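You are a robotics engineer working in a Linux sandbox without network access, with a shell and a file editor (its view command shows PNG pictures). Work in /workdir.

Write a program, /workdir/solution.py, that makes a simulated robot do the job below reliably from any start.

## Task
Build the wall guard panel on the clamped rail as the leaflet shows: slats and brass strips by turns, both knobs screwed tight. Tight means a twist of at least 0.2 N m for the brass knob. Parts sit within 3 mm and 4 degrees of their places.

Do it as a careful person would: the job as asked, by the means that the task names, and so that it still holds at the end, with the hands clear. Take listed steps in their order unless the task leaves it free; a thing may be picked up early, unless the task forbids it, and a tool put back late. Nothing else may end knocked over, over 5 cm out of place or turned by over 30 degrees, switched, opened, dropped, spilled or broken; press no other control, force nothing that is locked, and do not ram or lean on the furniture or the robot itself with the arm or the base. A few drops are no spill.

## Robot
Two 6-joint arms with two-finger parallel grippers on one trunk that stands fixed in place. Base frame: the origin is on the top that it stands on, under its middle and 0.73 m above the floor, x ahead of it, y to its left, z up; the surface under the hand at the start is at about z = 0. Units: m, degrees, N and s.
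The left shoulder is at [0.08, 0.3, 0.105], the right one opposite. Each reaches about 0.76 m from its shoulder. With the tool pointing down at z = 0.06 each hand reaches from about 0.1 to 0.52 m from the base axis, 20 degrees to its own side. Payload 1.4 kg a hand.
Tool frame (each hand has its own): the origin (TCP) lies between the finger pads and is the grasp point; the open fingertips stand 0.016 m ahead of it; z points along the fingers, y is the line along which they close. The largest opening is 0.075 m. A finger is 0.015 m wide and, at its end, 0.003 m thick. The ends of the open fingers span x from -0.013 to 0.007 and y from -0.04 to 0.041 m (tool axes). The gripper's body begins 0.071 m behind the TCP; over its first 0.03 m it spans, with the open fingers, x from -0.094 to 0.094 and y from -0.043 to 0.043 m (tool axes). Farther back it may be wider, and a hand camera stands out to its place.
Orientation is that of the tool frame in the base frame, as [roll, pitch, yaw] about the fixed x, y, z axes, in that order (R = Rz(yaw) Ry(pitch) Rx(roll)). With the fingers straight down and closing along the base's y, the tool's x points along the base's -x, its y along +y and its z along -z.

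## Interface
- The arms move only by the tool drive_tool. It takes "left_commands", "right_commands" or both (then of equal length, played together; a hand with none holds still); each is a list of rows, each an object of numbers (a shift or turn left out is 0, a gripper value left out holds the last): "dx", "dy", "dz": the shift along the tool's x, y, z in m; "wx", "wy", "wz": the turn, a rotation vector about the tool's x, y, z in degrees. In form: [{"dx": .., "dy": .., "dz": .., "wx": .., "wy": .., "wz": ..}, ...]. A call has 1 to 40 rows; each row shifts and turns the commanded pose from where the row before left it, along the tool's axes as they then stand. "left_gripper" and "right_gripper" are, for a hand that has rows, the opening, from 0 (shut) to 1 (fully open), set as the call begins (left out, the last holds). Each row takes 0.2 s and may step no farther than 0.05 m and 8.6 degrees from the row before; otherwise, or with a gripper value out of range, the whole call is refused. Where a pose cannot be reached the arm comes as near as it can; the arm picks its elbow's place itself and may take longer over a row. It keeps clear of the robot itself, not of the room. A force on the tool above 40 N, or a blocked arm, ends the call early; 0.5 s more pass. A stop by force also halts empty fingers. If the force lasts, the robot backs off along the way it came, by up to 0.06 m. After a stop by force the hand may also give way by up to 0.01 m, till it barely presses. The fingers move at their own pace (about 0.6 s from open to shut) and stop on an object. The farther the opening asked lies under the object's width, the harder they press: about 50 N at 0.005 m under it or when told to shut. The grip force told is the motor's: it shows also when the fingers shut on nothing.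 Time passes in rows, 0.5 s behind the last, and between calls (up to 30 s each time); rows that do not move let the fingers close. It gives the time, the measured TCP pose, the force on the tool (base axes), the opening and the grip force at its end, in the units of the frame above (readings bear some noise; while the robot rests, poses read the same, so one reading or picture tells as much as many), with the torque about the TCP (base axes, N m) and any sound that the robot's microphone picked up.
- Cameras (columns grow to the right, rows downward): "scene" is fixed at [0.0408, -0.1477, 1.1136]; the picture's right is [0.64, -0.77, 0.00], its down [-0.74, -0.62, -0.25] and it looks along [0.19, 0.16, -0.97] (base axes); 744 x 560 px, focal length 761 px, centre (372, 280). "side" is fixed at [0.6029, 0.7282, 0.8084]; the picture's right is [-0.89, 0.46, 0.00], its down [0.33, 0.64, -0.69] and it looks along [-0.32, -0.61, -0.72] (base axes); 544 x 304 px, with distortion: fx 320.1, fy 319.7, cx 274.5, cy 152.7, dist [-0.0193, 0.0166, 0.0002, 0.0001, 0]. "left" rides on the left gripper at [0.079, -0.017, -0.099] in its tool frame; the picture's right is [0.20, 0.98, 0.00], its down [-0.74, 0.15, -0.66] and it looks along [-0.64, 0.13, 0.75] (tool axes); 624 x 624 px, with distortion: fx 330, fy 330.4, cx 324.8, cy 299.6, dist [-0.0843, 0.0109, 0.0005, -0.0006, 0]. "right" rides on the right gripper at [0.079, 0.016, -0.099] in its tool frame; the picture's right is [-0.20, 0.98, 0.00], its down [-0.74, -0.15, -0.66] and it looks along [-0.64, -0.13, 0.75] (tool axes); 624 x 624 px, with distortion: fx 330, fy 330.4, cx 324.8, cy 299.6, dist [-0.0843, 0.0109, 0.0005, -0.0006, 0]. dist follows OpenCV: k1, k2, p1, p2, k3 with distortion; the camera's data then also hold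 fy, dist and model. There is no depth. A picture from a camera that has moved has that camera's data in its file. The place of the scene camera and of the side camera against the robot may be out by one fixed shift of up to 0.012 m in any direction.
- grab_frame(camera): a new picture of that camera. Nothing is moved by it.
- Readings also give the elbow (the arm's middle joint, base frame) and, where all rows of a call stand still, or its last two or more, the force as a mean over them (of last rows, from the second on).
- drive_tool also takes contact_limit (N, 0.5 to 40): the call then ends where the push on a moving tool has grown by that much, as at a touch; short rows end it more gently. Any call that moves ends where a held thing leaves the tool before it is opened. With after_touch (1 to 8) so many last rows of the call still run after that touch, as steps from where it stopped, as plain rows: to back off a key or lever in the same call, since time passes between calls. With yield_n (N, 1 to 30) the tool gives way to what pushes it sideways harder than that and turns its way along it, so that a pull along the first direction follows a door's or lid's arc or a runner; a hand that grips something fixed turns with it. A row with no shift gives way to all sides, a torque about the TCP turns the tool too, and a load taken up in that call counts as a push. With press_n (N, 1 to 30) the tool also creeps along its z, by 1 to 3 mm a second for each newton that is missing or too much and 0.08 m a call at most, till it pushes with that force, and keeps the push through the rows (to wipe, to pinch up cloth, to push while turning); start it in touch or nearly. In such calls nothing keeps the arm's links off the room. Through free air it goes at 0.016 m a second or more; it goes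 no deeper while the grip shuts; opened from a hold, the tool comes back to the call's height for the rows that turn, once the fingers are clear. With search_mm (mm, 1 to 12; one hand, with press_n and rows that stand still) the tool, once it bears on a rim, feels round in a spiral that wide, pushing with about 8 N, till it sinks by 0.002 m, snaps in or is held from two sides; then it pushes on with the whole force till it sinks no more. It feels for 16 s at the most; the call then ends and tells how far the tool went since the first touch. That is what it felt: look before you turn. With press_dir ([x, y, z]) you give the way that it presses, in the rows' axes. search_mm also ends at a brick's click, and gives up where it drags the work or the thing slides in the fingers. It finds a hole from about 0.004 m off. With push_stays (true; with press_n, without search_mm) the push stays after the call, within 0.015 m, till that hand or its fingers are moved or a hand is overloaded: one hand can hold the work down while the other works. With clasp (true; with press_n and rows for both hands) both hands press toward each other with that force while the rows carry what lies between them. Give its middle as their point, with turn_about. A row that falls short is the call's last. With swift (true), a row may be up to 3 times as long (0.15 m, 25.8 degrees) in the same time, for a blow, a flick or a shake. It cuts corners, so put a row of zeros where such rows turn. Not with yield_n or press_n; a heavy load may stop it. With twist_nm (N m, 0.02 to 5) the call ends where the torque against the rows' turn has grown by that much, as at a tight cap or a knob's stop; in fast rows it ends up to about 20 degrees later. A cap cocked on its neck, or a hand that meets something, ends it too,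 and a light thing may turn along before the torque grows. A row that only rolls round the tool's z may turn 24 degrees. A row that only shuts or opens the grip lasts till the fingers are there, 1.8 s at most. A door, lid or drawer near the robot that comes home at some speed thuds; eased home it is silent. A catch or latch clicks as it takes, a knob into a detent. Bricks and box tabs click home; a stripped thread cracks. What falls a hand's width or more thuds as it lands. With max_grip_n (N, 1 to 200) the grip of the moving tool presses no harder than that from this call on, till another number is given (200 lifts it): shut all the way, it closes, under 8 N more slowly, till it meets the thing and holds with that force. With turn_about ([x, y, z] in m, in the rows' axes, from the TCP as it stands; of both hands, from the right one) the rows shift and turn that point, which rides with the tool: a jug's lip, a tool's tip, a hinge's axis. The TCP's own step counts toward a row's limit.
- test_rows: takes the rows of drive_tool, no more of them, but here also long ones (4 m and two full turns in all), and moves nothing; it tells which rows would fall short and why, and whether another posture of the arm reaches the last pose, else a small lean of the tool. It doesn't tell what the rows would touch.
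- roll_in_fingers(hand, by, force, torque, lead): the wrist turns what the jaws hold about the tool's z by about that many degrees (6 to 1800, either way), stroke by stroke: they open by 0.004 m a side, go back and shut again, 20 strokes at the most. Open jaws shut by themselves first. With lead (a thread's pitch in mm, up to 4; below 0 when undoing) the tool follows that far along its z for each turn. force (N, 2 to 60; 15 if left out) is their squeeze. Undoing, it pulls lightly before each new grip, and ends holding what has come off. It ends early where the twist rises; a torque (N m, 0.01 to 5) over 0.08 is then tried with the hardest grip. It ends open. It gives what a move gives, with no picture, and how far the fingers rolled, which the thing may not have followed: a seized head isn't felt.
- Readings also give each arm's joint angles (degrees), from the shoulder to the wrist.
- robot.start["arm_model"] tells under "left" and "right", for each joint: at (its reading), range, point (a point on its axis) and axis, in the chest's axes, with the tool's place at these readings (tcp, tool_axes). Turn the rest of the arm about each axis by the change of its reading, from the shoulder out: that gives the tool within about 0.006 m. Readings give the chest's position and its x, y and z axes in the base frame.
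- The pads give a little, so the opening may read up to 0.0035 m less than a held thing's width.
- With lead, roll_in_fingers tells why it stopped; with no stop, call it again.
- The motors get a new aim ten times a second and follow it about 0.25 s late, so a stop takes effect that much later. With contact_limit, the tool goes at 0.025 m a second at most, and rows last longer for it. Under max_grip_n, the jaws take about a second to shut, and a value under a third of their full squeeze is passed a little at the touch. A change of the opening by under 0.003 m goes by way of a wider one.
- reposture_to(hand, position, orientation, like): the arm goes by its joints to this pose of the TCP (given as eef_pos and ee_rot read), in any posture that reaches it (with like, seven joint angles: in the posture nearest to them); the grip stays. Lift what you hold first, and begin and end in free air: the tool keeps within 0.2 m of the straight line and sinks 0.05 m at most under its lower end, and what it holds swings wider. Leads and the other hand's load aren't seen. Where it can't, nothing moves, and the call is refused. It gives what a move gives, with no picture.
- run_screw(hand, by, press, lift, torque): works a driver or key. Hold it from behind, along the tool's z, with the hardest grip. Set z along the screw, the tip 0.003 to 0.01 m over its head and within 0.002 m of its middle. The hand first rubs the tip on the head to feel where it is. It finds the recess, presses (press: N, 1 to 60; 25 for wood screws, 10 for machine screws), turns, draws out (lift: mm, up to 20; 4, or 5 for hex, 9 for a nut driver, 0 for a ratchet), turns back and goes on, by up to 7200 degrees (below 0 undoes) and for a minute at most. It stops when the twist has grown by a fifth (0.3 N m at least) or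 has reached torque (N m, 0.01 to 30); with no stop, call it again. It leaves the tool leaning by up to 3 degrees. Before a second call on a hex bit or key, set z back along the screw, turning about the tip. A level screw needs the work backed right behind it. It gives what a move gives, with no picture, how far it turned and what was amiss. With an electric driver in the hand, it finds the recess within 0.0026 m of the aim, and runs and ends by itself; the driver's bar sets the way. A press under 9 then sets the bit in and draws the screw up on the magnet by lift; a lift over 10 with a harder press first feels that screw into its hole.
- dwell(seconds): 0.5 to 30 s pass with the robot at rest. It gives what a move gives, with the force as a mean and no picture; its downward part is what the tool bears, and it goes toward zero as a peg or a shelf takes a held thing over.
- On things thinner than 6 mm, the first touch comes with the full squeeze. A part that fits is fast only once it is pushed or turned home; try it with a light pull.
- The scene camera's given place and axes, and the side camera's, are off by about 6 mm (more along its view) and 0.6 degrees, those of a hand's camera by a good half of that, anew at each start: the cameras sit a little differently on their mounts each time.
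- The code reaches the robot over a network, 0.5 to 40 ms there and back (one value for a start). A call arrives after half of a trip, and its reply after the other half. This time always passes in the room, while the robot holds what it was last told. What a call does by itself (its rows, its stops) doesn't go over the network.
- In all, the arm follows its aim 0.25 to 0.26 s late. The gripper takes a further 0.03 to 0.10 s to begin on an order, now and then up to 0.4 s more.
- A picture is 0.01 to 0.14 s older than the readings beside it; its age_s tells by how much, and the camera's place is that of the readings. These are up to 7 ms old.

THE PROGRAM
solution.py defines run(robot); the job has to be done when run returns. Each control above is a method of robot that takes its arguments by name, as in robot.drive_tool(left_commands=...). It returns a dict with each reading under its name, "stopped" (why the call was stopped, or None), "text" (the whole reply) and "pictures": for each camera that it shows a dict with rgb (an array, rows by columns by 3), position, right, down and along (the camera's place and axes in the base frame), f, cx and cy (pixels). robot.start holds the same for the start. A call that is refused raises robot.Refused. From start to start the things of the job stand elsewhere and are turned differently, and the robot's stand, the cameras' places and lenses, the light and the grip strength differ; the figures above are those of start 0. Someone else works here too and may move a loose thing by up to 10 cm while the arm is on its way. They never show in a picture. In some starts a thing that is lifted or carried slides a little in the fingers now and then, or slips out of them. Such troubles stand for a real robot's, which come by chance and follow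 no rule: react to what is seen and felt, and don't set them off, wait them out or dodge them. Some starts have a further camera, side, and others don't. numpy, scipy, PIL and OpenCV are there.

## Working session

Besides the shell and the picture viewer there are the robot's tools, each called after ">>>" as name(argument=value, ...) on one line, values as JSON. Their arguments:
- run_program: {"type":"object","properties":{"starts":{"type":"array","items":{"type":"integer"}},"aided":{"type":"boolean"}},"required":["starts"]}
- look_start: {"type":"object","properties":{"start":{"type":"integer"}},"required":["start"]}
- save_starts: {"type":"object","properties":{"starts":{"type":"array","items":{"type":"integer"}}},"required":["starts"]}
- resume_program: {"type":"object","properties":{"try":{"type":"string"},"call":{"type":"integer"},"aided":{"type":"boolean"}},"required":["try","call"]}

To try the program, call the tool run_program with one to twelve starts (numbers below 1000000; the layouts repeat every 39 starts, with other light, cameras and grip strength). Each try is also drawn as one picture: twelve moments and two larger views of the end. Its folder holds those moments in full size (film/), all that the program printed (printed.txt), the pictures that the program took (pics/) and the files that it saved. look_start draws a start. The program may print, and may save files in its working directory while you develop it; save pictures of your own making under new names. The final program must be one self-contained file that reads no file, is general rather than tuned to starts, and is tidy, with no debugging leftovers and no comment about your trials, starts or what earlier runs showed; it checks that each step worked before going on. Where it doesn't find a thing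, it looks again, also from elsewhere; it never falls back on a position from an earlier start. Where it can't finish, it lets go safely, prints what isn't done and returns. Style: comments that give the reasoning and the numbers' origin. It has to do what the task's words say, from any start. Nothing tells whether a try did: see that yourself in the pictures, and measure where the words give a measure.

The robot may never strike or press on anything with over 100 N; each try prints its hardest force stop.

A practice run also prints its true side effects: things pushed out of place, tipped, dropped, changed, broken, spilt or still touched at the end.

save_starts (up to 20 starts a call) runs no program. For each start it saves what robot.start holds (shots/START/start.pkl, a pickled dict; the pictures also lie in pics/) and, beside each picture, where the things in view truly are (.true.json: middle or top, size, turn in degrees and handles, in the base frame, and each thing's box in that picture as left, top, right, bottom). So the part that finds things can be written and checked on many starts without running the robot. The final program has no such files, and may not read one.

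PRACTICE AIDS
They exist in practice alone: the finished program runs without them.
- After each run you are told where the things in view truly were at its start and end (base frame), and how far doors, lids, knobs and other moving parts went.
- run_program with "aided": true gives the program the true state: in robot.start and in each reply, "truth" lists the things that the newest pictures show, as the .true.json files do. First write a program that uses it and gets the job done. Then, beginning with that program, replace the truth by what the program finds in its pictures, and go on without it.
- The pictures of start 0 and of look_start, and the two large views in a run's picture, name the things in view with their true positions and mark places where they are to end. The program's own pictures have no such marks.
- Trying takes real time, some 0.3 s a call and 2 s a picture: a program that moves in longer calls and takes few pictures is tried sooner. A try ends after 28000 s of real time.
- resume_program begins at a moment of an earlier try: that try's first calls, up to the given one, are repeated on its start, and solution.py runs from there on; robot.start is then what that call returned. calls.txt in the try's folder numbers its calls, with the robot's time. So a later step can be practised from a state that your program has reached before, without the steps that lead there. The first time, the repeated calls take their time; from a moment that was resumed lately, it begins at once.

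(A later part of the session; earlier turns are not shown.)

```bash
cd /workdir && cat src/10_base.py src/40_arm.py
```

```text
"""Builds the wall guard panel on the clamped rail, in the leaflet's order: two stiles, slats and
brass strips by turns, the top rail, two knobs.

The fits are about a millimetre, while the arms' readings are off by millimetres and degrees. So
the program first calibrates arms and cameras on the clamped rail, finds the loose parts, and then
measures each part once more before it is taken, in the hand before it goes in, and in its place.
All measuring is one operation: shapes of known size are aligned with the edges in the pictures.

Units are m, rad, N and s. A pose is a 4 x 4 matrix; a small change of pose is a rotation vector
about the pose's own origin followed by a shift, both in the base's axes.
"""
from contextlib import suppress

import cv2
import numpy as np
from scipy import linalg, ndimage, sparse
from scipy.spatial import ConvexHull
from scipy.spatial.distance import cdist
from scipy.spatial.transform import Rotation

MM = 0.001
DEG = np.pi / 180
RANDOM = np.random.default_rng(0)


class Setback(Exception):
    """A step did not work out; the text says how."""


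class NoWay(Setback):
    """The arm has not moved, because it found no way."""


class NotSeen(Setback):
    """The pictures do not show a part where it should be."""


# ---------------------------------------------------------------------------------------- poses

def pose(axes, origin):
    """Pose(s) from rotation matrices and positions."""
    axes, origin = np.asarray(axes, float), np.asarray(origin, float)
    result = np.zeros(np.broadcast_shapes(axes.shape[:-2], origin.shape[:-1]) + (4, 4))
    result[..., :3, :3], result[..., :3, 3], result[..., 3, 3] = axes, origin, 1
    return result


def shift(x=0.0, y=0.0, z=0.0):
    return pose(np.eye(3), np.stack(np.broadcast_arrays(x, y, z), -1))


def spin(axis, angle):
    """Turn(s) about 'x', 'y' or 'z'."""
    i, j = {'x': (1, 2), 'y': (2, 0), 'z': (0, 1)}[axis]
    result = np.tile(np.eye(4), np.shape(angle) + (1, 1))
    result[..., i, i] = result[..., j, j] = np.cos(angle)
    result[..., j, i] = np.sin(angle)
    result[..., i, j] = -np.sin(angle)
    return result


def inv(T):
    axes = np.swapaxes(T[..., :3, :3], -1, -2)
    return pose(axes, -(axes @ T[..., :3, 3:])[..., 0])


def apply(T, points):
    """Points (n, 3) carried by pose(s) T."""
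    return points @ np.swapaxes(T[..., :3, :3], -1, -2) + T[..., None, :3, 3]


def nudge(T, change):
    change = np.asarray(change, float)
    return pose(Rotation.from_rotvec(change[..., :3]).as_matrix() @ T[..., :3, :3],
                T[..., :3, 3] + change[..., 3:])


def offset(T, start):
    """The change that leads from start to T."""
    turned = T[..., :3, :3] @ np.swapaxes(start[..., :3, :3], -1, -2)
    return np.concatenate([Rotation.from_matrix(turned).as_rotvec(), T[..., :3, 3] - start[..., :3, 3]], -1)


def between(start, end, step=5 * MM, angle=2 * DEG):
    """Poses on the straight way, the start left out."""
    change = offset(end, start)
    count = int(np.ceil(max(norm(change[3:]) / step, norm(change[:3]) / angle, 1)))
    return nudge(start, np.outer(np.arange(1, count + 1) / count, change))


def norm(vectors):
    return np.linalg.norm(vectors, axis=-1)


def unit(vectors):
    return vectors / norm(vectors)[..., None]


def grid(*axes):
    """All combinations of the values, one to a row."""
    return np.stack(np.meshgrid(*axes, indexing='ij'), -1).reshape(-1, len(axes))


def spread(turn, move):
    """Covariance of a change of pose from its standard deviations (one for all axes, or three)."""
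    return np.diag(np.r_[np.broadcast_to(turn, 3), np.broadcast_to(move, 3)] ** 2)


# ----------------------------------------------------------------------------------------- arms
# Joints, alike for both arms: swing about z; shoulder, elbow and wrist pitch; wrist yaw; roll.
# Lengths and ranges are those of robot.start["arm_model"].

LOWEST = np.array([-148, -88, 2, -88, -88, -118]) * DEG
HIGHEST = np.array([148, 118, 175, 88, 88, 118]) * DEG
SHOULDER, UPPER_ARM, FOREARM, ELBOW_CRANK, WRIST = 0.02, 0.264, 0.245, 0.06, 0.074
TOOL = shift(0.044, 0, 0.1663)      # the grasp point from the wrist's centre: it is off the roll axis
FULL_OPENING = 0.075


def links(q):
    """Poses of upper arm, forearm, wrist and tool, from the arm's mount."""
    upper = spin('z', q[..., 0]) @ shift(SHOULDER) @ spin('y', q[..., 1])
    fore = upper @ shift(z=UPPER_ARM) @ spin('y', q[..., 2])
    wrist = fore @ shift(-ELBOW_CRANK, 0, FOREARM) @ spin('y', q[..., 3])
    tool = wrist @ shift(z=WRIST) @ spin('x', q[..., 4]) @ spin('z', q[..., 5]) @ TOOL
    return np.stack([upper, fore, wrist, tool], -3)


def joints(T):
    """Joint angles for tool poses seen from the mount (elbow up); the arm is stretched where it is too short."""
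    centre = (T @ inv(TOOL))[..., :3, 3]
    swing = np.arctan2(centre[..., 1], centre[..., 0])
    axes = spin('z', -swing) @ T
    pitch = np.arctan2(axes[..., 0, 2], axes[..., 2, 2])
    out = np.hypot(centre[..., 0], centre[..., 1]) - SHOULDER - WRIST * np.sin(pitch)
    up = centre[..., 2] - WRIST * np.cos(pitch)
    fore = np.hypot(FOREARM, ELBOW_CRANK)
    cosine = (out ** 2 + up ** 2 - UPPER_ARM ** 2 - fore ** 2) / (2 * UPPER_ARM * fore)
    bend = np.arccos(np.clip(cosine, -1, 1))
    shoulder = np.arctan2(out, up) - np.arctan2(fore * np.sin(bend), UPPER_ARM + fore * np.cos(bend))
    elbow = bend + np.arctan2(ELBOW_CRANK, FOREARM)
    return np.stack([swing, shoulder, elbow, (pitch - shoulder - elbow + np.pi) % (2 * np.pi) - np.pi,
                     -np.arcsin(np.clip(axes[..., 1, 2], -1, 1)), np.arctan2(axes[..., 1, 0], axes[..., 1, 1])], -1)


def sag(q):
    """What the joints give beyond their readings under the arm's weight: the shoulder and the wrist's yaw
    fall through their play, and the wrist bends. Torques (N m) are estimates from the links' sizes; play
    and give were measured with the hand cameras."""
    fore = q[..., 1] + q[..., 2]
    hand = fore + q[..., 3]
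    yaw = 0.48 * np.sin(q[..., 4]) * np.cos(hand)
    wrist = (1.07 + 0.48 * np.cos(q[..., 4])) * np.sin(hand) - 0.23 * np.cos(hand)
    elbow = wrist + 4.93 * np.sin(fore) - 1.44 * np.cos(fore)
    shoulder = elbow + 8.5 * np.sin(q[..., 1])
    return DEG * np.stack([0 * yaw, 0.3 * np.tanh(shoulder / 0.2) + 0.02 * shoulder, 0.02 * elbow, 0.2 * wrist,
                           0.1 * np.tanh(yaw / 0.05) + 0.2 * yaw, 0 * yaw], -1)


def joint_room(q):
    """How far the joints are from their ends, and from the two places where a small step of the tool takes a
    large one of theirs: the stretched elbow (14 degrees), and the wrist over the swing axis."""
    pitches = np.cumsum(q[..., 1:4], -1)
    out = SHOULDER + np.sin(pitches) @ [UPPER_ARM, FOREARM, WRIST] - ELBOW_CRANK * np.cos(pitches[..., 1])
    return np.min([np.minimum(q - LOWEST, HIGHEST - q).min(-1), (q[..., 2] - 24 * DEG) / 2, (out - 0.045) / 0.25], 0)


def row_of_balls(start, end, radius, count):
    return np.c_[np.linspace(start, end, count), np.full(count, radius)] * MM


def carry(T, balls):
    centres = apply(T, balls[..., :3])
    return np.concatenate([centres, np.broadcast_to(balls[..., 3:], centres.shape[:-1] + (1,))], -1)


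def finger_balls():
    """One finger with its pad at y = 0: a wedge that widens and thickens towards the gripper's body."""
    rows = []
    for z, back, radius in ((13.5, -8, 2), (10, -10, 2), (5, -12, 2.5), (-1, -15, 3), (-8, -18, 4), (-17, -23, 5.5),
                            (-28, -28, 7), (-42, -36, 9), (-60, -76, 13)):
        front = 9 - radius
        rows.append(row_of_balls((back, radius, z), (front, radius, z), radius, int((front - back) / 1.7 / radius) + 2))
    return np.concatenate(rows)


# The arm as balls (x, y, z, radius) in the frames of its links, drawn over pictures of it with some room.
ARM_BALLS = [row_of_balls((0, 0, 60), (0, 0, 264), 48, 6),
             np.r_[row_of_balls((0, 0, 0), (-55, 0, 45), 50, 3), row_of_balls((-60, 0, 90), (-60, 0, 245), 42, 5)],
             np.r_[row_of_balls((-55, 0, 20), (-55, 0, 74), 42, 3), row_of_balls((0, 0, 30), (0, 0, 74), 40, 2)]]
HAND_BALLS = np.concatenate([row_of_balls((x, -33, -81), (x, 33, -81), 12, 5) for x in (-8, -80)]
                            + [row_of_balls((-26, y, -83), (-62, y, -83), 14, 3) for y in (-31, 31)]
                            + [row_of_balls((-44, 0, -100), (-44, 0, -166), 36, 4)])
FINGER_BALLS = finger_balls()
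MAST_BALLS = np.r_[row_of_balls((0, 0, 0), (0, 0, 0), 55, 1), row_of_balls((0, 0, 50), (0, 0, 500), 31, 19)]
# The robot's fixed parts, with the berth that the robot itself keeps from them (as test_rows tells).
MAST = Body(column('mast', (53, 64), (35, 114), (19, 1100)), np.eye(4))
STANDS = [Body(kind, shift(0.06, y)) for y in (0.3, -0.3) for kind in
          (column('shoulder', (68, 130), (50, 170)), furniture('foot', ((-40, 40), (-104, 104), (0, 12)), ((-48, 48), (-92, 92), (0, 50))))]


class HandCamera(Camera):
    """A camera on a gripper. Its errors are the whole arm's: the readings are worked out from a mount (6) and
    from joint zeros (6) that are not quite the true ones, and the camera has its own seat on the gripper (6)."""

    def __init__(self, name, picture, mount, reading):
        super().__init__(name, picture)
        self.mount, self.seat, self.sample = mount, inv(reading) @ self.given, picture
        self.errors = np.zeros(18)
        # Wrist zeros make up most of the data sheet's 2 to 6 degrees. In the start pose the grasp point is
        # read right to a few millimetres all the same, which ties the mount's error to theirs.
        doubt = linalg.block_diag(spread(0.8 * DEG, 30 * MM), spread(0.6 * DEG, 3 * DEG), spread(0.4 * DEG, 4 * MM))
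        tips = np.array([links(self.posture(reading, step))[3, :3, 3] for step in 1e-5 * np.eye(19, 18)])
        slopes = (tips[:18] - tips[18]).T / 1e-5
        self.doubt = doubt - doubt @ slopes.T @ np.linalg.solve(slopes @ doubt @ slopes.T + np.eye(3) * (3 * MM) ** 2, slopes @ doubt)

    def posture(self, reading, errors):
        """The true joint angles when the tool's pose is read so."""
        return joints(inv(nudge(self.mount, errors[:6])) @ reading) + errors[6:12]

    def scatter(self, slopes):
        """Play in the joints, most of it in those that no weight holds to one side."""
        play = slopes[:, 6:12] * np.array([0.13, 0.05, 0.05, 0.05, 0.08, 0.1]) * DEG
        return play @ play.T + spread(0.07 * DEG, 0.4 * MM)

    def true_seat(self, errors):
        return nudge(self.seat, errors[12:])

    def blank_view(self, hand):
        """A view that only serves to tell what would be shown past these balls (in the tool's frame)."""
        view = View(self, self.sample)
        view.T = self.true_seat(self.errors)
        view.hide(hand)
        return view

    def locate(self, given, errors):
        q = self.posture(given @ inv(self.seat), errors)
        return self.mount @ links(q + sag(q))[3] @ self.true_seat(errors)


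class Arm:
    """One arm. Joint angles and poses are the true ones, as far as the calibration goes; only the reading and
    the aim are in the robot's own terms."""

    FRICTION = np.array([0.11, 0.18, 0.17, 0.17, 0.2, 0.17]) * DEG      # how far a moving joint trails its aim

    def __init__(self, robot, name):
        self.robot, self.name, self.side = robot, name, 1 if name == 'left' else -1
        self.mount = shift(0.06, 0.3 * self.side, 0.105)
        self.read(robot.start)
        self.camera = HandCamera(name, robot.start['pictures'][name], self.mount, self.reading)
        self.aim = self.reading         # the pose that the motors were last told
        self.load = None                # the part in the fingers
        self.hold = np.eye(4)           # its pose in the tool's frame
        self.droop = np.zeros(6)        # what the aim must lead the joints by against the weight
        self.drag = np.zeros(6)         # which way each joint last moved, from -1 to 1

    def read(self, reply):
        angles = Rotation.from_euler('xyz', reply[self.name + '_ee_rot'], degrees=True)
        self.reading = pose(angles.as_matrix(), reply[self.name + '_eef_pos'])
        self.opening, self.joint_readings = reply[self.name + '_grip_width'], reply[self.name + '_joint angles']
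        self.force, self.torque = (np.array(reply[self.name + '_wrist_' + what]) for what in ('force', 'torque'))
        self.reply = reply  # dev

    def posture(self, reading):
        return self.camera.posture(reading, self.camera.errors)

    @property
    def q(self):
        return self.posture(self.reading)

    def believed(self, q):
        """The tool's pose as the robot reads it in these postures."""
        return nudge(self.mount, self.camera.errors[:6]) @ links(q - self.camera.errors[6:12])[..., 3, :, :]

    def links(self, q):
        return self.mount @ links(q + sag(q))

    def tool(self, q=None):
        return self.links(self.q if q is None else q)[..., 3, :, :]

    def solve(self, T):
        q = joints(inv(self.mount) @ T)
        return q - sag(q)

    def leeway(self, q):
        """Room for the joints: the true ones have their stops, and the robot has limits for those that it believes in."""
        room = np.array(joint_room(q))
        near = room > 0
        if near.any():
            room[near] = np.minimum(room[near], joint_room(joints(inv(self.mount) @ self.believed(q[near]))))
        return room

    def mirror(self, degrees):
        """A posture that is given for the left arm."""
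        return np.array(degrees) * DEG * [self.side, 1, 1, 1, self.side, self.side]

    def hand(self, T, opening):
        """Balls that cover the gripper at the tool's pose(s): both fingers, its body, and the camera on its stalk."""
        middle = (86, -18 * self.side, -110)        # of the camera's housing, a cube of 20 mm
        balls = np.r_[FINGER_BALLS, FINGER_BALLS * [1, -1, 1, 1], HAND_BALLS,
                      row_of_balls((-5, 0, -120), middle, 7, 9), row_of_balls(middle, middle, 17, 1)]
        apart = np.repeat([0.5, -0.5, 0], [len(FINGER_BALLS), len(FINGER_BALLS), len(HAND_BALLS) + 10])
        balls = carry(T, balls)
        balls[..., :3] += (np.asarray(opening)[..., None] * T[..., :3, 1])[..., None, :] * apart[:, None]
        return balls

    def balls(self, q=None, opening=None):
        """Balls that cover the whole arm, from the shoulder out."""
        frames = self.links(self.q if q is None else q)
        return np.concatenate([carry(frames[..., k, :, :], balls) for k, balls in enumerate(ARM_BALLS)]
                              + [self.hand(frames[..., 3, :, :], self.opening if opening is None else opening)], -2)

    def drive(self, aims, **options):
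        """Sends the motors through these joint angles, one row each. Returns why it stopped short, or None."""
        believed = joints(inv(self.mount) @ self.believed(np.clip(aims, LOWEST - DEG, HIGHEST + DEG)))
        poses = self.mount @ links(np.clip(believed, LOWEST + 0.2 * DEG, HIGHEST - 0.2 * DEG))[:, 3]
        for first in range(0, len(poses), 40):
            batch = poses[first:first + 40]
            changes = offset(inv(np.r_[[self.aim], batch[:-1]]) @ batch, np.eye(4)) / [DEG, DEG, DEG, 1, 1, 1]
            rows = [dict(zip(('wx', 'wy', 'wz', 'dx', 'dy', 'dz'), change.tolist())) for change in changes]
            reply = self.robot.drive_tool(**{self.name + '_commands': rows}, **options)
            self.read(reply)
            self.aim = self.reading if reply['stopped'] else batch[-1]
            if reply['stopped']:
                return reply['stopped']
            if 'out of reach' in reply['text']:
                self.relax()
                return 'the robot keeps it off its own body'
        return None

    def relax(self):
        """Makes the present pose the aim. Rows count from the aim, so it has to be known, even where the robot
        has changed it to keep clear of itself."""
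        self.aim, self.droop = self.reading, np.zeros(6)
        with suppress(self.robot.Refused):
            self.read(self.robot.reposture_to(hand=self.name, position=self.aim[:3, 3].tolist(), like=self.joint_readings,
                                              orientation=Rotation.from_matrix(self.aim[:3, :3]).as_euler('xyz', degrees=True).tolist()))

    def follow(self, way, speed, free=True, creep=0.15 * MM, **options):
        """Goes through these joint angles with the tool at that speed (m/s) at most. The aim leads each joint by
        its friction and its droop. After a free move, what is still amiss is put down to the droop."""
        way = np.r_[[self.q], way]
        fine = np.concatenate([way[:1]] + [np.linspace(a, b, int(np.abs(b - a).max() / (0.5 * DEG)) + 2)[1:]
                                           for a, b in zip(way, way[1:])])
        aims = [self.posture(self.aim)]
        for before, q in zip(fine, fine[1:]):
            self.drag = np.clip(self.drag + (q - before) / (0.3 * DEG), -1, 1)
            aims.append(q + self.droop + self.FRICTION * self.drag)
        aims = np.array(aims)
        poses = links(aims)[:, 3]
        change = offset(poses[1:], poses[:-1])
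        turn = np.maximum(norm(change[:, :3]), np.abs(np.diff(aims, axis=0)).max(1))
        length = np.r_[0, np.cumsum(np.maximum(norm(change[:, 3:]), 0.2 * turn) + 1e-9)]
        # The arm trembles the more the faster it goes, so the last rows shrink to a creep. A row lasts
        # 0.2 s and may turn 8.6 degrees.
        stride = min(0.2 * speed, 0.2 * 8 * DEG)
        left = np.r_[0, np.cumsum(np.minimum(stride, creep * 1.7 ** np.minimum(np.arange(2000), 20)))]
        left = left[:max(np.searchsorted(left, length[-1]), 3) + 1]
        ticks = length[-1] * (1 - left[-2::-1] / left[-1])
        stopped = self.drive(np.stack([np.interp(ticks, length, angles) for angles in aims.T], 1), **options)
        # An arm that still trails at the end of a long move may be called blocked, though nothing pushes it.
        if stopped and not ('blocked' in stopped and norm(self.force) < 6 and np.abs(way[-1] - self.q).max() < 4 * DEG):
            raise Setback(f'the {self.name} arm was stopped: {stopped}')
        if free and not stopped:
            self.droop = 0.5 * (self.droop + self.posture(self.aim) - self.FRICTION * self.drag - self.q)
            if np.abs(self.droop).max() > 2.6 * DEG:        # twice what weight explains
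                note('RELAX', self.droop[:3] / DEG * MM, self.droop[3:] / DEG * MM)
                self.relax()

    def glide(self, poses, speed=0.06, free=True):
        """Takes the tool through these poses on straight lines."""
        poses = [self.tool()] + list(poses)
        way = self.solve(np.concatenate([between(a, b) for a, b in zip(poses, poses[1:])]))
        if self.leeway(way).min() < min(self.leeway(way[:1])[0], 0) - 2 * DEG:
            raise NoWay(f'the {self.name} arm cannot reach that far')
        self.follow(way, speed, free)

    def home_in(self, T, across, height, points=np.zeros((1, 3))):
        """Repeats a free move until these points of the tool's frame are so near to where the pose T puts them."""
        for _ in range(6):
            self.glide([T])
            miss = apply(self.tool(), points) - apply(T, points)
            if norm(miss / [across, across, height]).max() < 1:
                return
        if norm(miss).max() > 6 * MM:
            raise Setback(f'something holds the {self.name} arm back')

    def grip(self, opening, force=200):
        """Sets the fingers; the arm's aim stays."""
        reply = self.robot.drive_tool(**{self.name + '_commands': [{'dx': 0.0}] * 2, self.name + '_gripper': opening / FULL_OPENING},
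                                      max_grip_n=force)
        self.read(reply)
        if reply['stopped']:
            self.aim = self.reading
```

```bash
cd /workdir && cat src/65_choose.py dev/x2.py build.py; ls dev; cat dev/note.py dev/rec.py; cat src/50_space.py
```

```text
# ------------------------------------------------------------------------------ choosing a move

class Tactics(Bench):
    """Decides which part goes where next, by which arm."""

    def planners(self, part, bodies=None):
        return [Planner(Space(arm, bodies or self.obstacles(part)), part) for arm in self.arms]

    def pinned(self, part):
        """Whether another loose part lies on it."""
        middle = apply(part.T, ball_chain(part.kind)[:, :3])
        above = np.concatenate([middle + [0, 0, part.kind.half.min() + lift] for lift in (0.005, 0.015, 0.03)])
        return any(other.distance(above).min() < 0 for other in self.loose() if other is not part)

    def put_aside(self, part, bound=25.0):
        """A plan to set the part down where it is in nobody's way, even with the panel finished."""
        later = self.planners(part, self.obstacles(part) + [Body(PANEL, self.jig.T)])
        return staging_plan(part, self.jig, [planner.takers(part.T) for planner in self.planners(part)],
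                            [planner.holders() for planner in later], bound)

    def rescue(self):
        """A plan to move a part away that the growing panel would hem in, or None."""
        panel = Body(PANEL, self.jig.T)
        for part in self.loose():
            if part.kind is not STILE and not part.staged and panel.distance(apply(part.T, ball_chain(part.kind)[:, :3])).min() < 0.09:
                later = self.planners(part, [self.jig, panel] + self.furniture + [k for k in self.loose(KNOB) if k is not part])
                if min(planner.takers(part.T)[2].min(initial=np.inf) for planner in later) > 5.5 and not self.pinned(part):
                    if plan := self.put_aside(part):
                        return plan
        return None

    def choose(self, kind, routes):
        """The best next move towards putting a part of this kind in, on one of routes(arm), or None."""
        parts, best = [part for part in self.loose(kind) if not self.pinned(part)], None
        # One that hangs in its guides comes first, and can only go on as it is turned.
        for part in self.loose(kind):
            for planner in self.planners(part):
                if ways := [route for route in routes(planner.arm) if route.guides(part.T)]:
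                    parts, best = [part], planner.plan(part, ways, best.cost if best else 25.0) or best
        if best:
            return best
        # Anything else that lies on the work has to leave it first.
        for part in self.loose():
            if Body(PANEL, self.jig.T).distance(apply(part.T, ball_chain(part.kind)[:, :3])).min() < 5 * MM and not self.pinned(part):
                if part.kind is not kind:
                    return self.put_aside(part)
                parts = [part]
        for part in parts:
            for planner in self.planners(part):
                best = planner.plan(part, routes(planner.arm), best.cost if best else 14.0) or best
        # Handling a part twice has its own risks, so it has to save something.
        if parts and (best is None or best.cost > 9 and not best.part.staged):
            bound = best.cost - 1 if best else 25.0
            placers = [Planner(Space(arm, [body for body in self.obstacles() if body not in parts]), parts[0]).placers(routes(arm))
                       for arm in self.arms]
            for part in parts:
                planners = self.planners(part)
                plan = staging_plan(part, self.jig, [planner.takers(part.T) for planner in planners],
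                                    [(planner, *found[1:]) for planner, found in zip(planners, placers)], bound)
                best, bound = (plan, plan.cost) if plan else (best, bound)
        return best or self.clear_way(kind, routes)

    def clear_way(self, kind, routes):
        """A plan to put aside the loose part that is nearest to the wanted ones or to their place, or None."""
        needed = np.concatenate([apply(T, ball_chain(kind)[:, :3]) for T in
                                 [part.T for part in self.loose(kind)] + [routes(self.arms[0])[0].poses[-1]]])
        others = [part for part in self.loose() if part.kind is not kind and not part.staged and not self.pinned(part)]
        for part in sorted(others, key=lambda part: part.distance(needed).min())[:4]:
            if plan := self.put_aside(part):
                return plan
        return None
def _experiment(self,arm,stroke,twist):
    arm.grip(0,20)
    for k in range(1,9):
        arm.follow(stroke[k:k+1],0.02,False); note('tight',k,str(twist()),offset(arm.tool(),arm.tool(stroke[k])),arm)
        if abs(twist())>.45: break
Screwing.experiment=_experiment
class Enough(Exception): pass
class Dev(Job):
    setbacks=0; limit=3; mode='full'
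    def on_setback(s):
        print('   at',s.robot.n); s.robot.save(); s.setbacks+=1
        if s.setbacks>s.limit: raise Enough
    def next_step(s):
        s.robot.save(); step=Job.next_step(s)
        if step and s.mode=='bars' and step[0] is KNOB: return None
        if step and s.mode=='short' and step[0] is SLAT:
            if not s.built(RAIL): return RAIL,lambda arm:rail_routes(s.jig,arm.side)
            if not s.built(KNOB): return KNOB,lambda arm:knob_routes(s.jig,1)+knob_routes(s.jig,-1)
            return None
        return step
def run(robot):
    global JOB
    import sys,resource
    sys.stdout=_Tee()
    robot=Recorder(robot); start=int(os.getcwd().split('start')[-1].split('_')[0])
    try:
        if robot.now>0: job=restore(robot,RESUME)
        else:
            JOB=job=Dev(robot); job.begin(); snapshot(job)
        job.mode=MODES.get(start,MODE); job.limit=LIMIT
        print('DONE' if job.work() else 'GAVE UP')
    except Enough: pass
    finally: robot.save(); print('END',robot.n,robot.now,robot.npic,round(_tm.process_time()),resource.getrusage(0).ru_maxrss//1000,'MB'); sys.stdout=sys.stdout.out
MODES={}; MODE='short'; LIMIT=1
RESUME='/workdir/runs/018_start19/snap130.pkl'
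"""python build.py [devmodule]: joins src/*.py into solution.py; with a dev module the dev run() is appended."""
import glob,sys
s=''.join(open(f).read() for f in sorted(glob.glob('/workdir/src/*.py')))
open('/workdir/dev/sol.py','w').write(s)
if len(sys.argv)>1:
    if sys.argv[1]=='-': sys.exit()
    s="import os; os.environ['OMP_NUM_THREADS']=os.environ['OPENBLAS_NUM_THREADS']='1'\n"+s+'\n\n'+''.join(open(f'/workdir/dev/{m}.py').read() for m in sys.argv[1:])
open('/workdir/solution.py','w').write(s)
__pycache__
e1.py
e2.py
exp.py
fx.json
geo.py
kin.py
lab.py
m1.py
m2.py
m3.py
m4.py
m5.py
note.py
rec.py
sfm.py
sol.py
t1.py
vis0.py
x1.py
x2.py
x3.py
y1.py
np.set_printoptions(precision=1,suppress=True,linewidth=220); cv2.setNumThreads(1)
JOB=None; _N=[0]
def _f(d): return np.r_[d[:3]/DEG,d[3:]/MM]
def _describe(p):
    T=p.part.T@p.grasp; U=p.route.poses[p.last]@p.grasp; L=2 if p.part.kind is KNOB else p.part.kind.half.argmax(); c=apply(p.grasp,np.array([[-MM,0,.012]]))[0]
    return f"{p.part.kind.name} {((p.part.T[:3,3]-JOB.jig.T[:3,3])/MM).round()} {p.arm.name[0]}{p.cost:.1f}(t{np.arccos(-T[2,2])/DEG:.0f}/{np.arccos(-U[2,2])/DEG:.0f} u{abs(c[L])/MM:.0f} w{p.width/MM:.0f} fall{(p.route.poses[p.last]-p.route.poses[-1])[2,3]/MM:.0f})"
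def note(tag,*a):
    if JOB is None: return
    o=[]; r=JOB.robot
    for x in a:
        if isinstance(x,Plan): o.append(_describe(x))
        elif isinstance(x,Arm): o.append(f"{x.name[0]} w{x.opening/MM:.1f} g{x.reply[x.name+'_grasp_force']:.0f} F{x.force} T{(100*x.torque).round().astype(int)}")
        elif isinstance(x,list) and x and isinstance(x[0],View):
            ims=[]
            for v in x:
                im=(255*(v.rgb[...,::-1]/255.)**0.7).astype('u1').copy(); B=JOB.visible(); e=Edges(v,B,B); pl,w=e.candidates(3); ok=(w*np.exp(-.5*pl**2)).max(1,initial=0)>.1
                for p,k in zip(e.pixels.round().astype(int),ok): im[p[1],p[0]]=(0,255,0) if k else (255,0,255)
                ims.append(cv2.copyMakeBorder(im[:624,:800],0,624-min(624,len(im)),0,0,0)); o.append(f"{v.camera.name[0]}{norm(offset(v.T,v.expected)[3:])/MM:.1f}")
            cv2.imwrite(f'n{r.n:04d}_{tag}.jpg',np.hstack(ims),[cv2.IMWRITE_JPEG_QUALITY,92])
        elif isinstance(x,np.ndarray): o.append(str(_f(x) if x.shape==(6,) else (x/MM).ravel()))
        elif isinstance(x,float): o.append(f'{x:.2f}' if abs(x)>.03 else f'{x/MM:.1f}mm')
        else: o.append(str(x))
    print(f'{r.n:4d} {r.now:4.0f}s {tag:5s}',' '.join(o),flush=True)
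def snapshot(job):
    """dev only: the job's knowledge, so that resume_program can go on from this call"""
    S=dict(jig=job.jig.T,parts=[(p.kind.name,p.T,p.built,p.staged) for p in job.parts],cams={c.name:(c.errors,c.doubt) for c in job.fixed+[a.camera for a in job.arms]},
        arms=[(a.aim,a.droop,a.drag,a.camera.seat) for a in job.arms],start=job.robot.first,n=job.robot.n)
    _pk.dump(S,open(f'snap{job.robot.n}.pkl','wb')); print('SNAP',job.robot.n)
def restore(robot,path):
    global JOB
    S=_pk.load(open(path,'rb')); now=robot.start; robot.start=robot.first=S['start']; robot.n=S['n']
    JOB=job=Dev(robot); K={k.name:k for k in KIT}
    job.jig=Body(JIG,S['jig']); job.furnish()
    for n,T,b,st in S['parts']: p=Body(K[n],T); p.built,p.staged=b,st; job.parts.append(p)
    for c in job.fixed+[a.camera for a in job.arms]: c.errors,c.doubt=S['cams'][c.name]
    for a,(aim,droop,drag,seat) in zip(job.arms,S['arms']): a.aim,a.droop,a.drag,a.camera.seat=aim,droop,drag,seat; a.read(robot.dwell(seconds=.5))
    return job
class _Tee:
    """dev only: everything goes to notes.txt, only lines in capitals or of the program itself to the reply"""
    def __init__(s):
        import sys
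        s.out=sys.stdout; s.f=open('notes.txt','w'); s.buf=''
    def write(s,t):
        s.f.write(t); s.f.flush(); s.buf+=t
        while '\n' in s.buf:
            l,s.buf=s.buf.split('\n',1)
            if not (l[:4].strip().isdigit() or l.startswith('SNAP') or 'SOUND' in l): s.out.write(l[:200]+'\n')
    def flush(s): s.out.flush()
import pickle as _pk, time as _tm
class Recorder:
    """dev only: logs every call (without the pixels)"""
    def __init__(s,robot):
        s._r=robot; s.start=s.first=robot.start; s.Refused=robot.Refused; s.log=[]; s.n=0; s.now=robot.start.get('time',0); s.npic=0
        s.log.append(('start',{},s.strip(robot.start)))
    def strip(s,r): return {k:({c:{a:b for a,b in p.items() if a!='rgb'} for c,p in v.items()} if k=='pictures' else v) for k,v in r.items()}
    def __getattr__(s,name):
        f=getattr(s._r,name)
        def call(**kw):
            r=f(**kw); s.n+=1; s.now=r.get('time',s.now); s.npic+=len(r.get('pictures',{}))
            s.log.append((name,kw,s.strip(r)))
            for k in r:
                if 'reach' in k: print('   !',k,r[k])
            if r['stopped']: print('   STOP',s.n,r['stopped'])
            for l in r['text'].split('\n'):
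                if 'sound' in l or 'heard' in l: print('   SOUND',s.n,l)
            return r
        return call
    def save(s): _pk.dump(s.log,open('log.pkl','wb'))


# ----------------------------------------------------------------------------------- free space

FAR = 0.03      # gaps wider than this are all the same
ARM_COUNT, FINGER_COUNT = sum(map(len, ARM_BALLS)), 2 * len(FINGER_BALLS)
SEEN_BY_ITSELF = slice(ARM_COUNT, -10)      # the balls of an arm that can show in its own camera


def bulky(balls):
    """An arm's balls with the berth that the robot keeps between its two arms."""
    balls = balls.copy()
    balls[..., 3] += np.where(np.arange(balls.shape[-2]) < ARM_COUNT, 14, 5) * MM
    return balls


def gaps_around(balls, bodies, others=()):
    """How far each of the balls is from the nearest of the bodies and of the other balls."""
    flat = balls.reshape(-1, 4)
    gaps = np.full(len(flat), FAR)
    low, high = ((flat[:, :3] + side * (flat[:, 3:] + FAR)).T.copy() for side in (-1, 1))
    lowest, highest = low.min(1, initial=9), high.max(1, initial=-9)

    def near(corners):
        start, end = corners.min(0), corners.max(0)
        if (start > highest).any() or (end < lowest).any():
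            return ()
        i = np.nonzero((low[2] < end[2]) & (low[1] < end[1]) & (high[1] > start[1]))[0]
        return i[(low[0, i] < end[0]) & (high[0, i] > start[0]) & (high[2, i] > start[2])]

    for body in bodies:
        for box, corners in zip(body.kind.boxes, apply(body.T, body.kind.box_corners)):
            if len(i := near(corners)):
                local = (flat[i, :3] - body.T[:3, 3]) @ body.T[:3, :3]
                gaps[i] = np.minimum(gaps[i], body.kind.distance(local, box) - flat[i, 3])
    for first in range(0, len(others), 19):
        some = others[first:first + 19]
        if len(i := near(np.r_[some[:, :3] - some[:, 3:], some[:, :3] + some[:, 3:]])):
            gaps[i] = np.minimum(gaps[i], (cdist(flat[i, :3], some[:, :3]) - some[:, 3]).min(1) - flat[i, 3])
    return gaps.reshape(balls.shape[:-1])


class Space:
    """What one arm has to keep clear of: these bodies and balls, and the robot's own fixed parts."""

    def __init__(self, arm, bodies, balls=np.zeros((0, 4))):
        self.arm, self.bodies, self.balls = arm, bodies, balls

    def clearance(self, q, opening, carried=np.zeros((0, 4))):
        """The least gap around the arm and the balls that it carries (in the tool's frame), in each posture.
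        The fingers may come closer to things than the rest, whose shape is known less well."""
        balls, tool = self.arm.balls(q, opening), self.arm.tool(q)
        balls[..., :ARM_COUNT, 3] += 3 * MM
        balls[..., ARM_COUNT + FINGER_COUNT:, 3] += 3 * MM
        # The robot keeps its berth from where it believes the hand to be.
        believed = carry(self.arm.believed(q) @ inv(tool), balls[..., ARM_COUNT - len(ARM_BALLS[2]):, :])
        balls = np.concatenate([balls, carry(tool, carried)], -2)
        hand, upper = balls[..., ARM_COUNT::2, :], balls[..., :len(ARM_BALLS[0]):2, :]
        own = norm(hand[..., None, :3] - upper[..., None, :, :3]) - hand[..., 3:] - upper[..., None, :, 3]
        return np.min([gaps_around(balls, self.bodies + [MAST], self.balls).min(-1), own.min((-1, -2)) - 6 * MM,
                       gaps_around(believed, STANDS + [MAST]).min(-1),
                       gaps_around(carry(tool, carried), STANDS).min(-1, initial=FAR)], 0)

    def way(self, goal, opening, carried=np.zeros((0, 4))):
        """Postures to pass on the way to the goal, with as wide a berth as can be had; None if there is no way."""
        ends = np.array([self.arm.q, goal])
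        tips, gaps = self.arm.tool(ends)[:, :3, 3], self.clearance(ends, opening, carried)
        cramped = min(self.arm.leeway(ends).min() - DEG, 0)
        for berth, tries in ((25 * MM, 60), (14 * MM, 150), (7 * MM, 400)):
            def free(a, b):
                # No point of the arm moves more than about 10 mm from one check to the next.
                q = np.linspace(a, b, int(np.abs(b - a) @ [0.5, 0.45, 0.4, 0.25, 0.2, 0.15] / 0.012) + 2)
                # Near the two ends, the berth need be no wider than it is there.
                away = norm(self.arm.tool(q)[:, None, :3, 3] - tips)
                needed = np.minimum(berth, (gaps - 1.5 * MM + 6 * berth * away).min(1))
                return self.arm.leeway(q).min() > cramped and all(
                    (self.clearance(q[some], opening, carried) > needed[some]).all()
                    for some in (slice(len(q) % 6 // 2, None, 6), slice(None)))

            way = connect(*ends, free, tries)
            if way is not None:
                return (self.tighten(way, free) if len(carried) and len(way) > 2 else way)[1:]
        return None

    def tighten(self, way, free):
        """Makes the way shorter and lower: a part that slips out should not fall far, nor on other things."""
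        def exposure(*postures):
            tips = self.arm.tool(np.concatenate([np.linspace(a, b, 8) for a, b in zip(postures, postures[1:])]))[:, :3, 3]
            return norm(np.diff(tips, axis=0)) @ (tips[1:, 2] + tips[:-1, 2] + 0.1)

        way.insert(-1, (way[-2] + way[-1]) / 2)
        for k in RANDOM.integers(1, len(way) - 1, 100):
            before, here, after = way[k - 1:k + 2]
            straight = before + RANDOM.uniform(0.1, 0.9) * (after - before)
            new = here + (straight - here) * RANDOM.uniform(0, 0.8) * (RANDOM.random(6) < 0.7) + RANDOM.normal(0, 3 * DEG, 6)
            if exposure(before, new, after) < 0.99 * exposure(before, here, after) and free(before, new) and free(new, after):
                way[k] = new
        return shortened(way, free)


def random_postures(count):
    """Postures with the hand somewhere over the bench."""
    return RANDOM.uniform(np.array([-110, -65, 32, -70, -80, -112]) * DEG, np.array([110, 70, 150, 84, 80, 112]) * DEG,
                          (count, 6))


def connect(start, goal, free, tries):
    """Grows trees of free straight moves from both ends until they meet (RRT-Connect), then cuts corners."""
    if free(start, goal):
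        return [start, goal]
    trees = [[start]], [[goal]]         # each branch is the whole way from its root
    for k in range(tries):
        near, far = trees[k % 2], trees[1 - k % 2]
        toward = random_postures(1)[0]
        if k % 4 < 2:                   # most ways lead up and over
            toward = 0.25 * toward + 0.75 * np.r_[near[0][0][0], np.array([-30, 85, 60]) * DEG, near[0][0][4:]]
        branch = min(near, key=lambda way: norm(way[-1] - toward))
        step = branch[-1] + (toward - branch[-1]) * min(1, RANDOM.uniform(10, 50) * DEG / norm(toward - branch[-1]))
        if not free(branch[-1], step):
            continue
        near.append(branch + [step])
        other = min(far, key=lambda way: norm(way[-1] - step))
        if free(step, other[-1]):
            return shortened(near[-1] + other[::-1] if k % 2 == 0 else other + near[-1][::-1], free)
    return None


def shortened(way, free):
    """The way without the postures that it can do without."""
    kept = [0]
    while kept[-1] < len(way) - 1:
        kept.append(next(j for j in range(len(way) - 1, kept[-1], -1) if j == kept[-1] + 1 or free(way[kept[-1]], way[j])))
    return [way[j] for j in kept]
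```

```bash
cd /workdir && sed -n 1,150p src/55_plan.py
```

```text
# ------------------------------------------------------------------------------ grasps and routes

ROD, ROD_TOP, FOOT, STILE_TOP, RAIL_TOP = 0.128, 0.2035, 0.023, 0.175, 0.193
GROOVE = 0.115                          # from the rail's middle to the bottom of a groove
PAD = grid(np.linspace(-9, 7, 5), [0], np.linspace(-9, 15, 9)) * MM      # points on a pad, in the tool's frame
NARROWEST = 1.2 * MM                    # gaps for the fingers; the arms hit their aim to about 0.7 mm
HALF_TURNS = [np.eye(4)] + [spin(axis, np.pi) for axis in 'xyz']


class Grasps:
    """All ways to take a kind of part across two of its faces: the tool's poses in the part's frame, the
    width between the pads, and a cost that grows as the hold gets weaker."""

    def __init__(self, kind, along, depths, weight):
        long = 2 if kind is KNOB else kind.half.argmax()
        axis, sides = np.eye(3)[long], np.delete(np.eye(3), long, 0)
        angle, lean, place, depth = grid(np.arange(0, 360, 15 if kind is KNOB else 90) * DEG,
                                         np.arange(0, 360, 5) * DEG, np.array(along) * MM, np.array(depths) * MM).T
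        y = np.c_[np.cos(angle), np.sin(angle)] @ sides
        z = np.cos(lean)[:, None] * np.cross(axis, y) + np.sin(lean)[:, None] * axis
        # Depth is how far the fingertips, 16 mm ahead of the grasp point, pass the part's axis.
        self.poses = pose(np.stack([np.cross(y, z), y, z], -1), np.outer(place, axis)) @ shift(MM, 0, depth - 0.016)
        self.directions = np.arange(len(y)) // (len(along) * len(depths))
        self.widths = np.full(len(y), 2 * kind.half[0]) if kind is KNOB else 2 * np.abs(y) @ kind.half
        pads = apply(self.poses, PAD)
        if kind is KNOB:                # the pads touch it along a line, below its dome
            touching = 3 * ((norm(pads[..., :2]) < 3 * MM) & (np.abs(pads[..., 2] + 3 * MM) < 7 * MM)).mean(1)
        else:
            touching = (np.abs(pads) < kind.half).all(-1).mean(1)
        self.costs = 3 * (1 - np.minimum(touching, 0.7)) + weight * np.abs(place) + np.where(touching < 0.18, np.inf, 0)


# The farther from its middle a part is held, the more its weight twists it in the fingers; brass is heavy.
GRASPS = {STILE: Grasps(STILE, range(-60, 61, 15), (8, 12, 16), 12),
          SLAT: Grasps(SLAT, range(-80, 81, 8), (1, 3, 5, 7), 12),
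          STRIP: Grasps(STRIP, range(-72, 73, 6), (-1.5, 0, 1.5, 3.5, 6), 40),
          RAIL: Grasps(RAIL, range(-70, 71, 10), (3, 5, 7), 20),
          KNOB: Grasps(KNOB, (-6, -4, -2, 0), (3, 6), 0)}


class Route:
    """How a part is put down: its poses from the first, in free air, to the last, where it rests. Marks are the
    points of it that have to hit a hole, and gates the numbers of the poses at which one after the other is in.
    It may be let go at any of the last few (slack) poses."""

    def __init__(self, poses, marks=((0, 0, 0),), gates=(), slack=1, builds=True):
        self.poses, self.marks = np.array(poses), np.array(marks, float)
        self.gates, self.slack, self.builds = gates, slack, builds

    def miss(self, T, number):
        """How far each mark of a part at T is from where that pose of the route puts it."""
        return apply(T, self.marks) - apply(self.poses[number], self.marks)

    def guides(self, T):
        """Whether a part at T is past the last gate, so that it can only go straight up or down."""
        return bool(self.builds and norm(self.miss(T, -1)[:, :2]).max() < 5 * MM and norm(offset(T, self.poses[-1])[:3]) < 15 * DEG
                    and self.miss(T, self.gates[-1])[:, 2].max() < 6 * MM)

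    def seats(self, T):
        """Whether it is in its place, with some room to the 3 mm and 4 degrees that are asked for."""
        change = offset(T, self.poses[-1])
        return norm(change[3:]) < 2.8 * MM and norm(change[:3]) < 4 * DEG and self.miss(T, -1)[:, 2].max() < 2.5 * MM


def stile_routes(jig, side):
    """Straight down the rod, the groove facing inward; a stile is the same either way up."""
    over_rod = jig.T @ shift(0, side * ROD) @ spin('z', -side * np.pi / 2) @ shift(3 * MM, 0, STILE.half[2])
    heights = np.r_[ROD_TOP + 8 * MM, np.linspace(ROD_TOP - 12 * MM, FOOT, 5)]
    return [Route(over_rod @ shift(z=heights) @ flip, apply(flip, np.array([[-3 * MM, 0, -STILE.half[2]]])), [1])
            for flip in HALF_TURNS[:2]]


# Where the hand cannot go all the way down, a bar slides the rest. It would take 78 mm of slant to leave a groove.
SLIDES = np.array([48, 40, 32, 24, 18, 13, 9, 6, 3, 0]) * MM


def bar_routes(jig, kind, height, side):
    """A bar is only 2 mm shorter than the grooves are apart. So one end goes in first, with the bar 4.5 mm short
    of that groove's bottom; it is then pushed up to the bottom, which gives the other end all of the play."""
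    def end_at(short, z, slope):
        return (jig.T @ shift(0, side * (GROOVE - short), z) @ spin('z', side * np.pi / 2) @ spin('y', slope)
                @ shift(-kind.half[0], 0, kind.half[2]))

    inside = max(STILE_TOP - 8 * MM, height + 8 * MM)       # in the flare, with room for a finger below the bar
    entry = [end_at(4.5 * MM, STILE_TOP + 5 * MM, 3 * DEG), end_at(4.5 * MM, inside, 3 * DEG),
             end_at(-0.5 * MM, inside, 3 * DEG), end_at(0, inside, 0)]
    lifts = np.r_[np.linspace(inside - height, SLIDES[0], 3)[:-1], SLIDES].clip(0, inside - height)
    poses = np.array(entry + [end_at(MM, height + lift, 0) for lift in lifts])
    ends = np.array([[1, 0, -1], [-1, 0, -1]]) * kind.half
    return [Route(poses @ flip, apply(flip, ends), [3], len(SLIDES)) for flip in HALF_TURNS]


def rail_routes(jig, side):
    """One hole after the other: the first rod then holds its end while the second hole is lined up."""
    def hole_at(z, slope):
        return (jig.T @ shift(0, side * ROD, z) @ spin('z', side * np.pi / 2) @ spin('y', slope)
                @ shift(-ROD, 0, RAIL.half[2]))

    poses = np.array([hole_at(ROD_TOP + 6 * MM, 3 * DEG), hole_at(ROD_TOP - 8 * MM, 3 * DEG),
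                      hole_at(ROD_TOP - 9 * MM, 0), hole_at(STILE_TOP, 0)])
    holes = np.array([[ROD, 0, -RAIL.half[2]], [-ROD, 0, -RAIL.half[2]]])
    return [Route(poses @ flip, apply(flip, holes), [1, 2]) for flip in HALF_TURNS]


class KnobRoute(Route):
    """Onto the rod's tip, and through a first clockwise stroke in which the thread takes."""

    def __init__(self, on_tip):
        poses = on_tip @ shift(z=np.array([6, 0, 0, 0]) * MM) @ spin('z', np.array([0, 0, -45, -90]) * DEG)
        super().__init__(poses, [[0, 0, -KNOB.half[2]]], [1])

    def guides(self, T):
        """Whether the knob is on the rod, however far it is turned."""
        miss = self.miss(T, -1)[0]
        return norm(miss[:2]) < 3 * MM and -0.015 < miss[2] < 3 * MM and T[2, 2] > np.cos(10 * DEG)

    seats = guides


def knob_routes(jig, side):
    return [KnobRoute(jig.T @ shift(0, side * ROD, ROD_TOP + KNOB.half[2]) @ spin('z', turn)) for turn in np.arange(0, 360, 15) * DEG]


def pick_poses(T):
    """The tool on its way in, at the part, and lifted."""
    return np.stack([T @ shift(z=-0.045), T @ shift(z=-0.02), T, shift(z=0.02) @ T, shift(z=0.045) @ T], -3)


class Plan:
    """One arm takes one part with one grasp along one route, and lets go at the route's pose number last."""

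    def __init__(self, cost, arm, part, index, spare, route, last):
        self.cost, self.arm, self.part, self.index, self.route, self.last = cost, arm, part, index, route, last
        self.grasp, self.width = GRASPS[part.kind].poses[index], GRASPS[part.kind].widths[index]
        self.opening = self.width + 2 * spare

    def postures(self):
        return self.arm.solve(np.r_[pick_poses(self.part.T @ self.grasp), self.route.poses[:self.last + 1] @ self.grasp])


def batches(values, size=100):
    return [values[first:first + size] for first in range(0, len(values), size)]


def squeeze(gap):
    """Cost of a narrow gap."""
    return np.where(gap > NARROWEST, 2 * np.maximum(1 - gap / (5 * MM), 0) ** 2 + 0.5 * np.maximum(1 - gap / 0.015, 0), np.inf)
```

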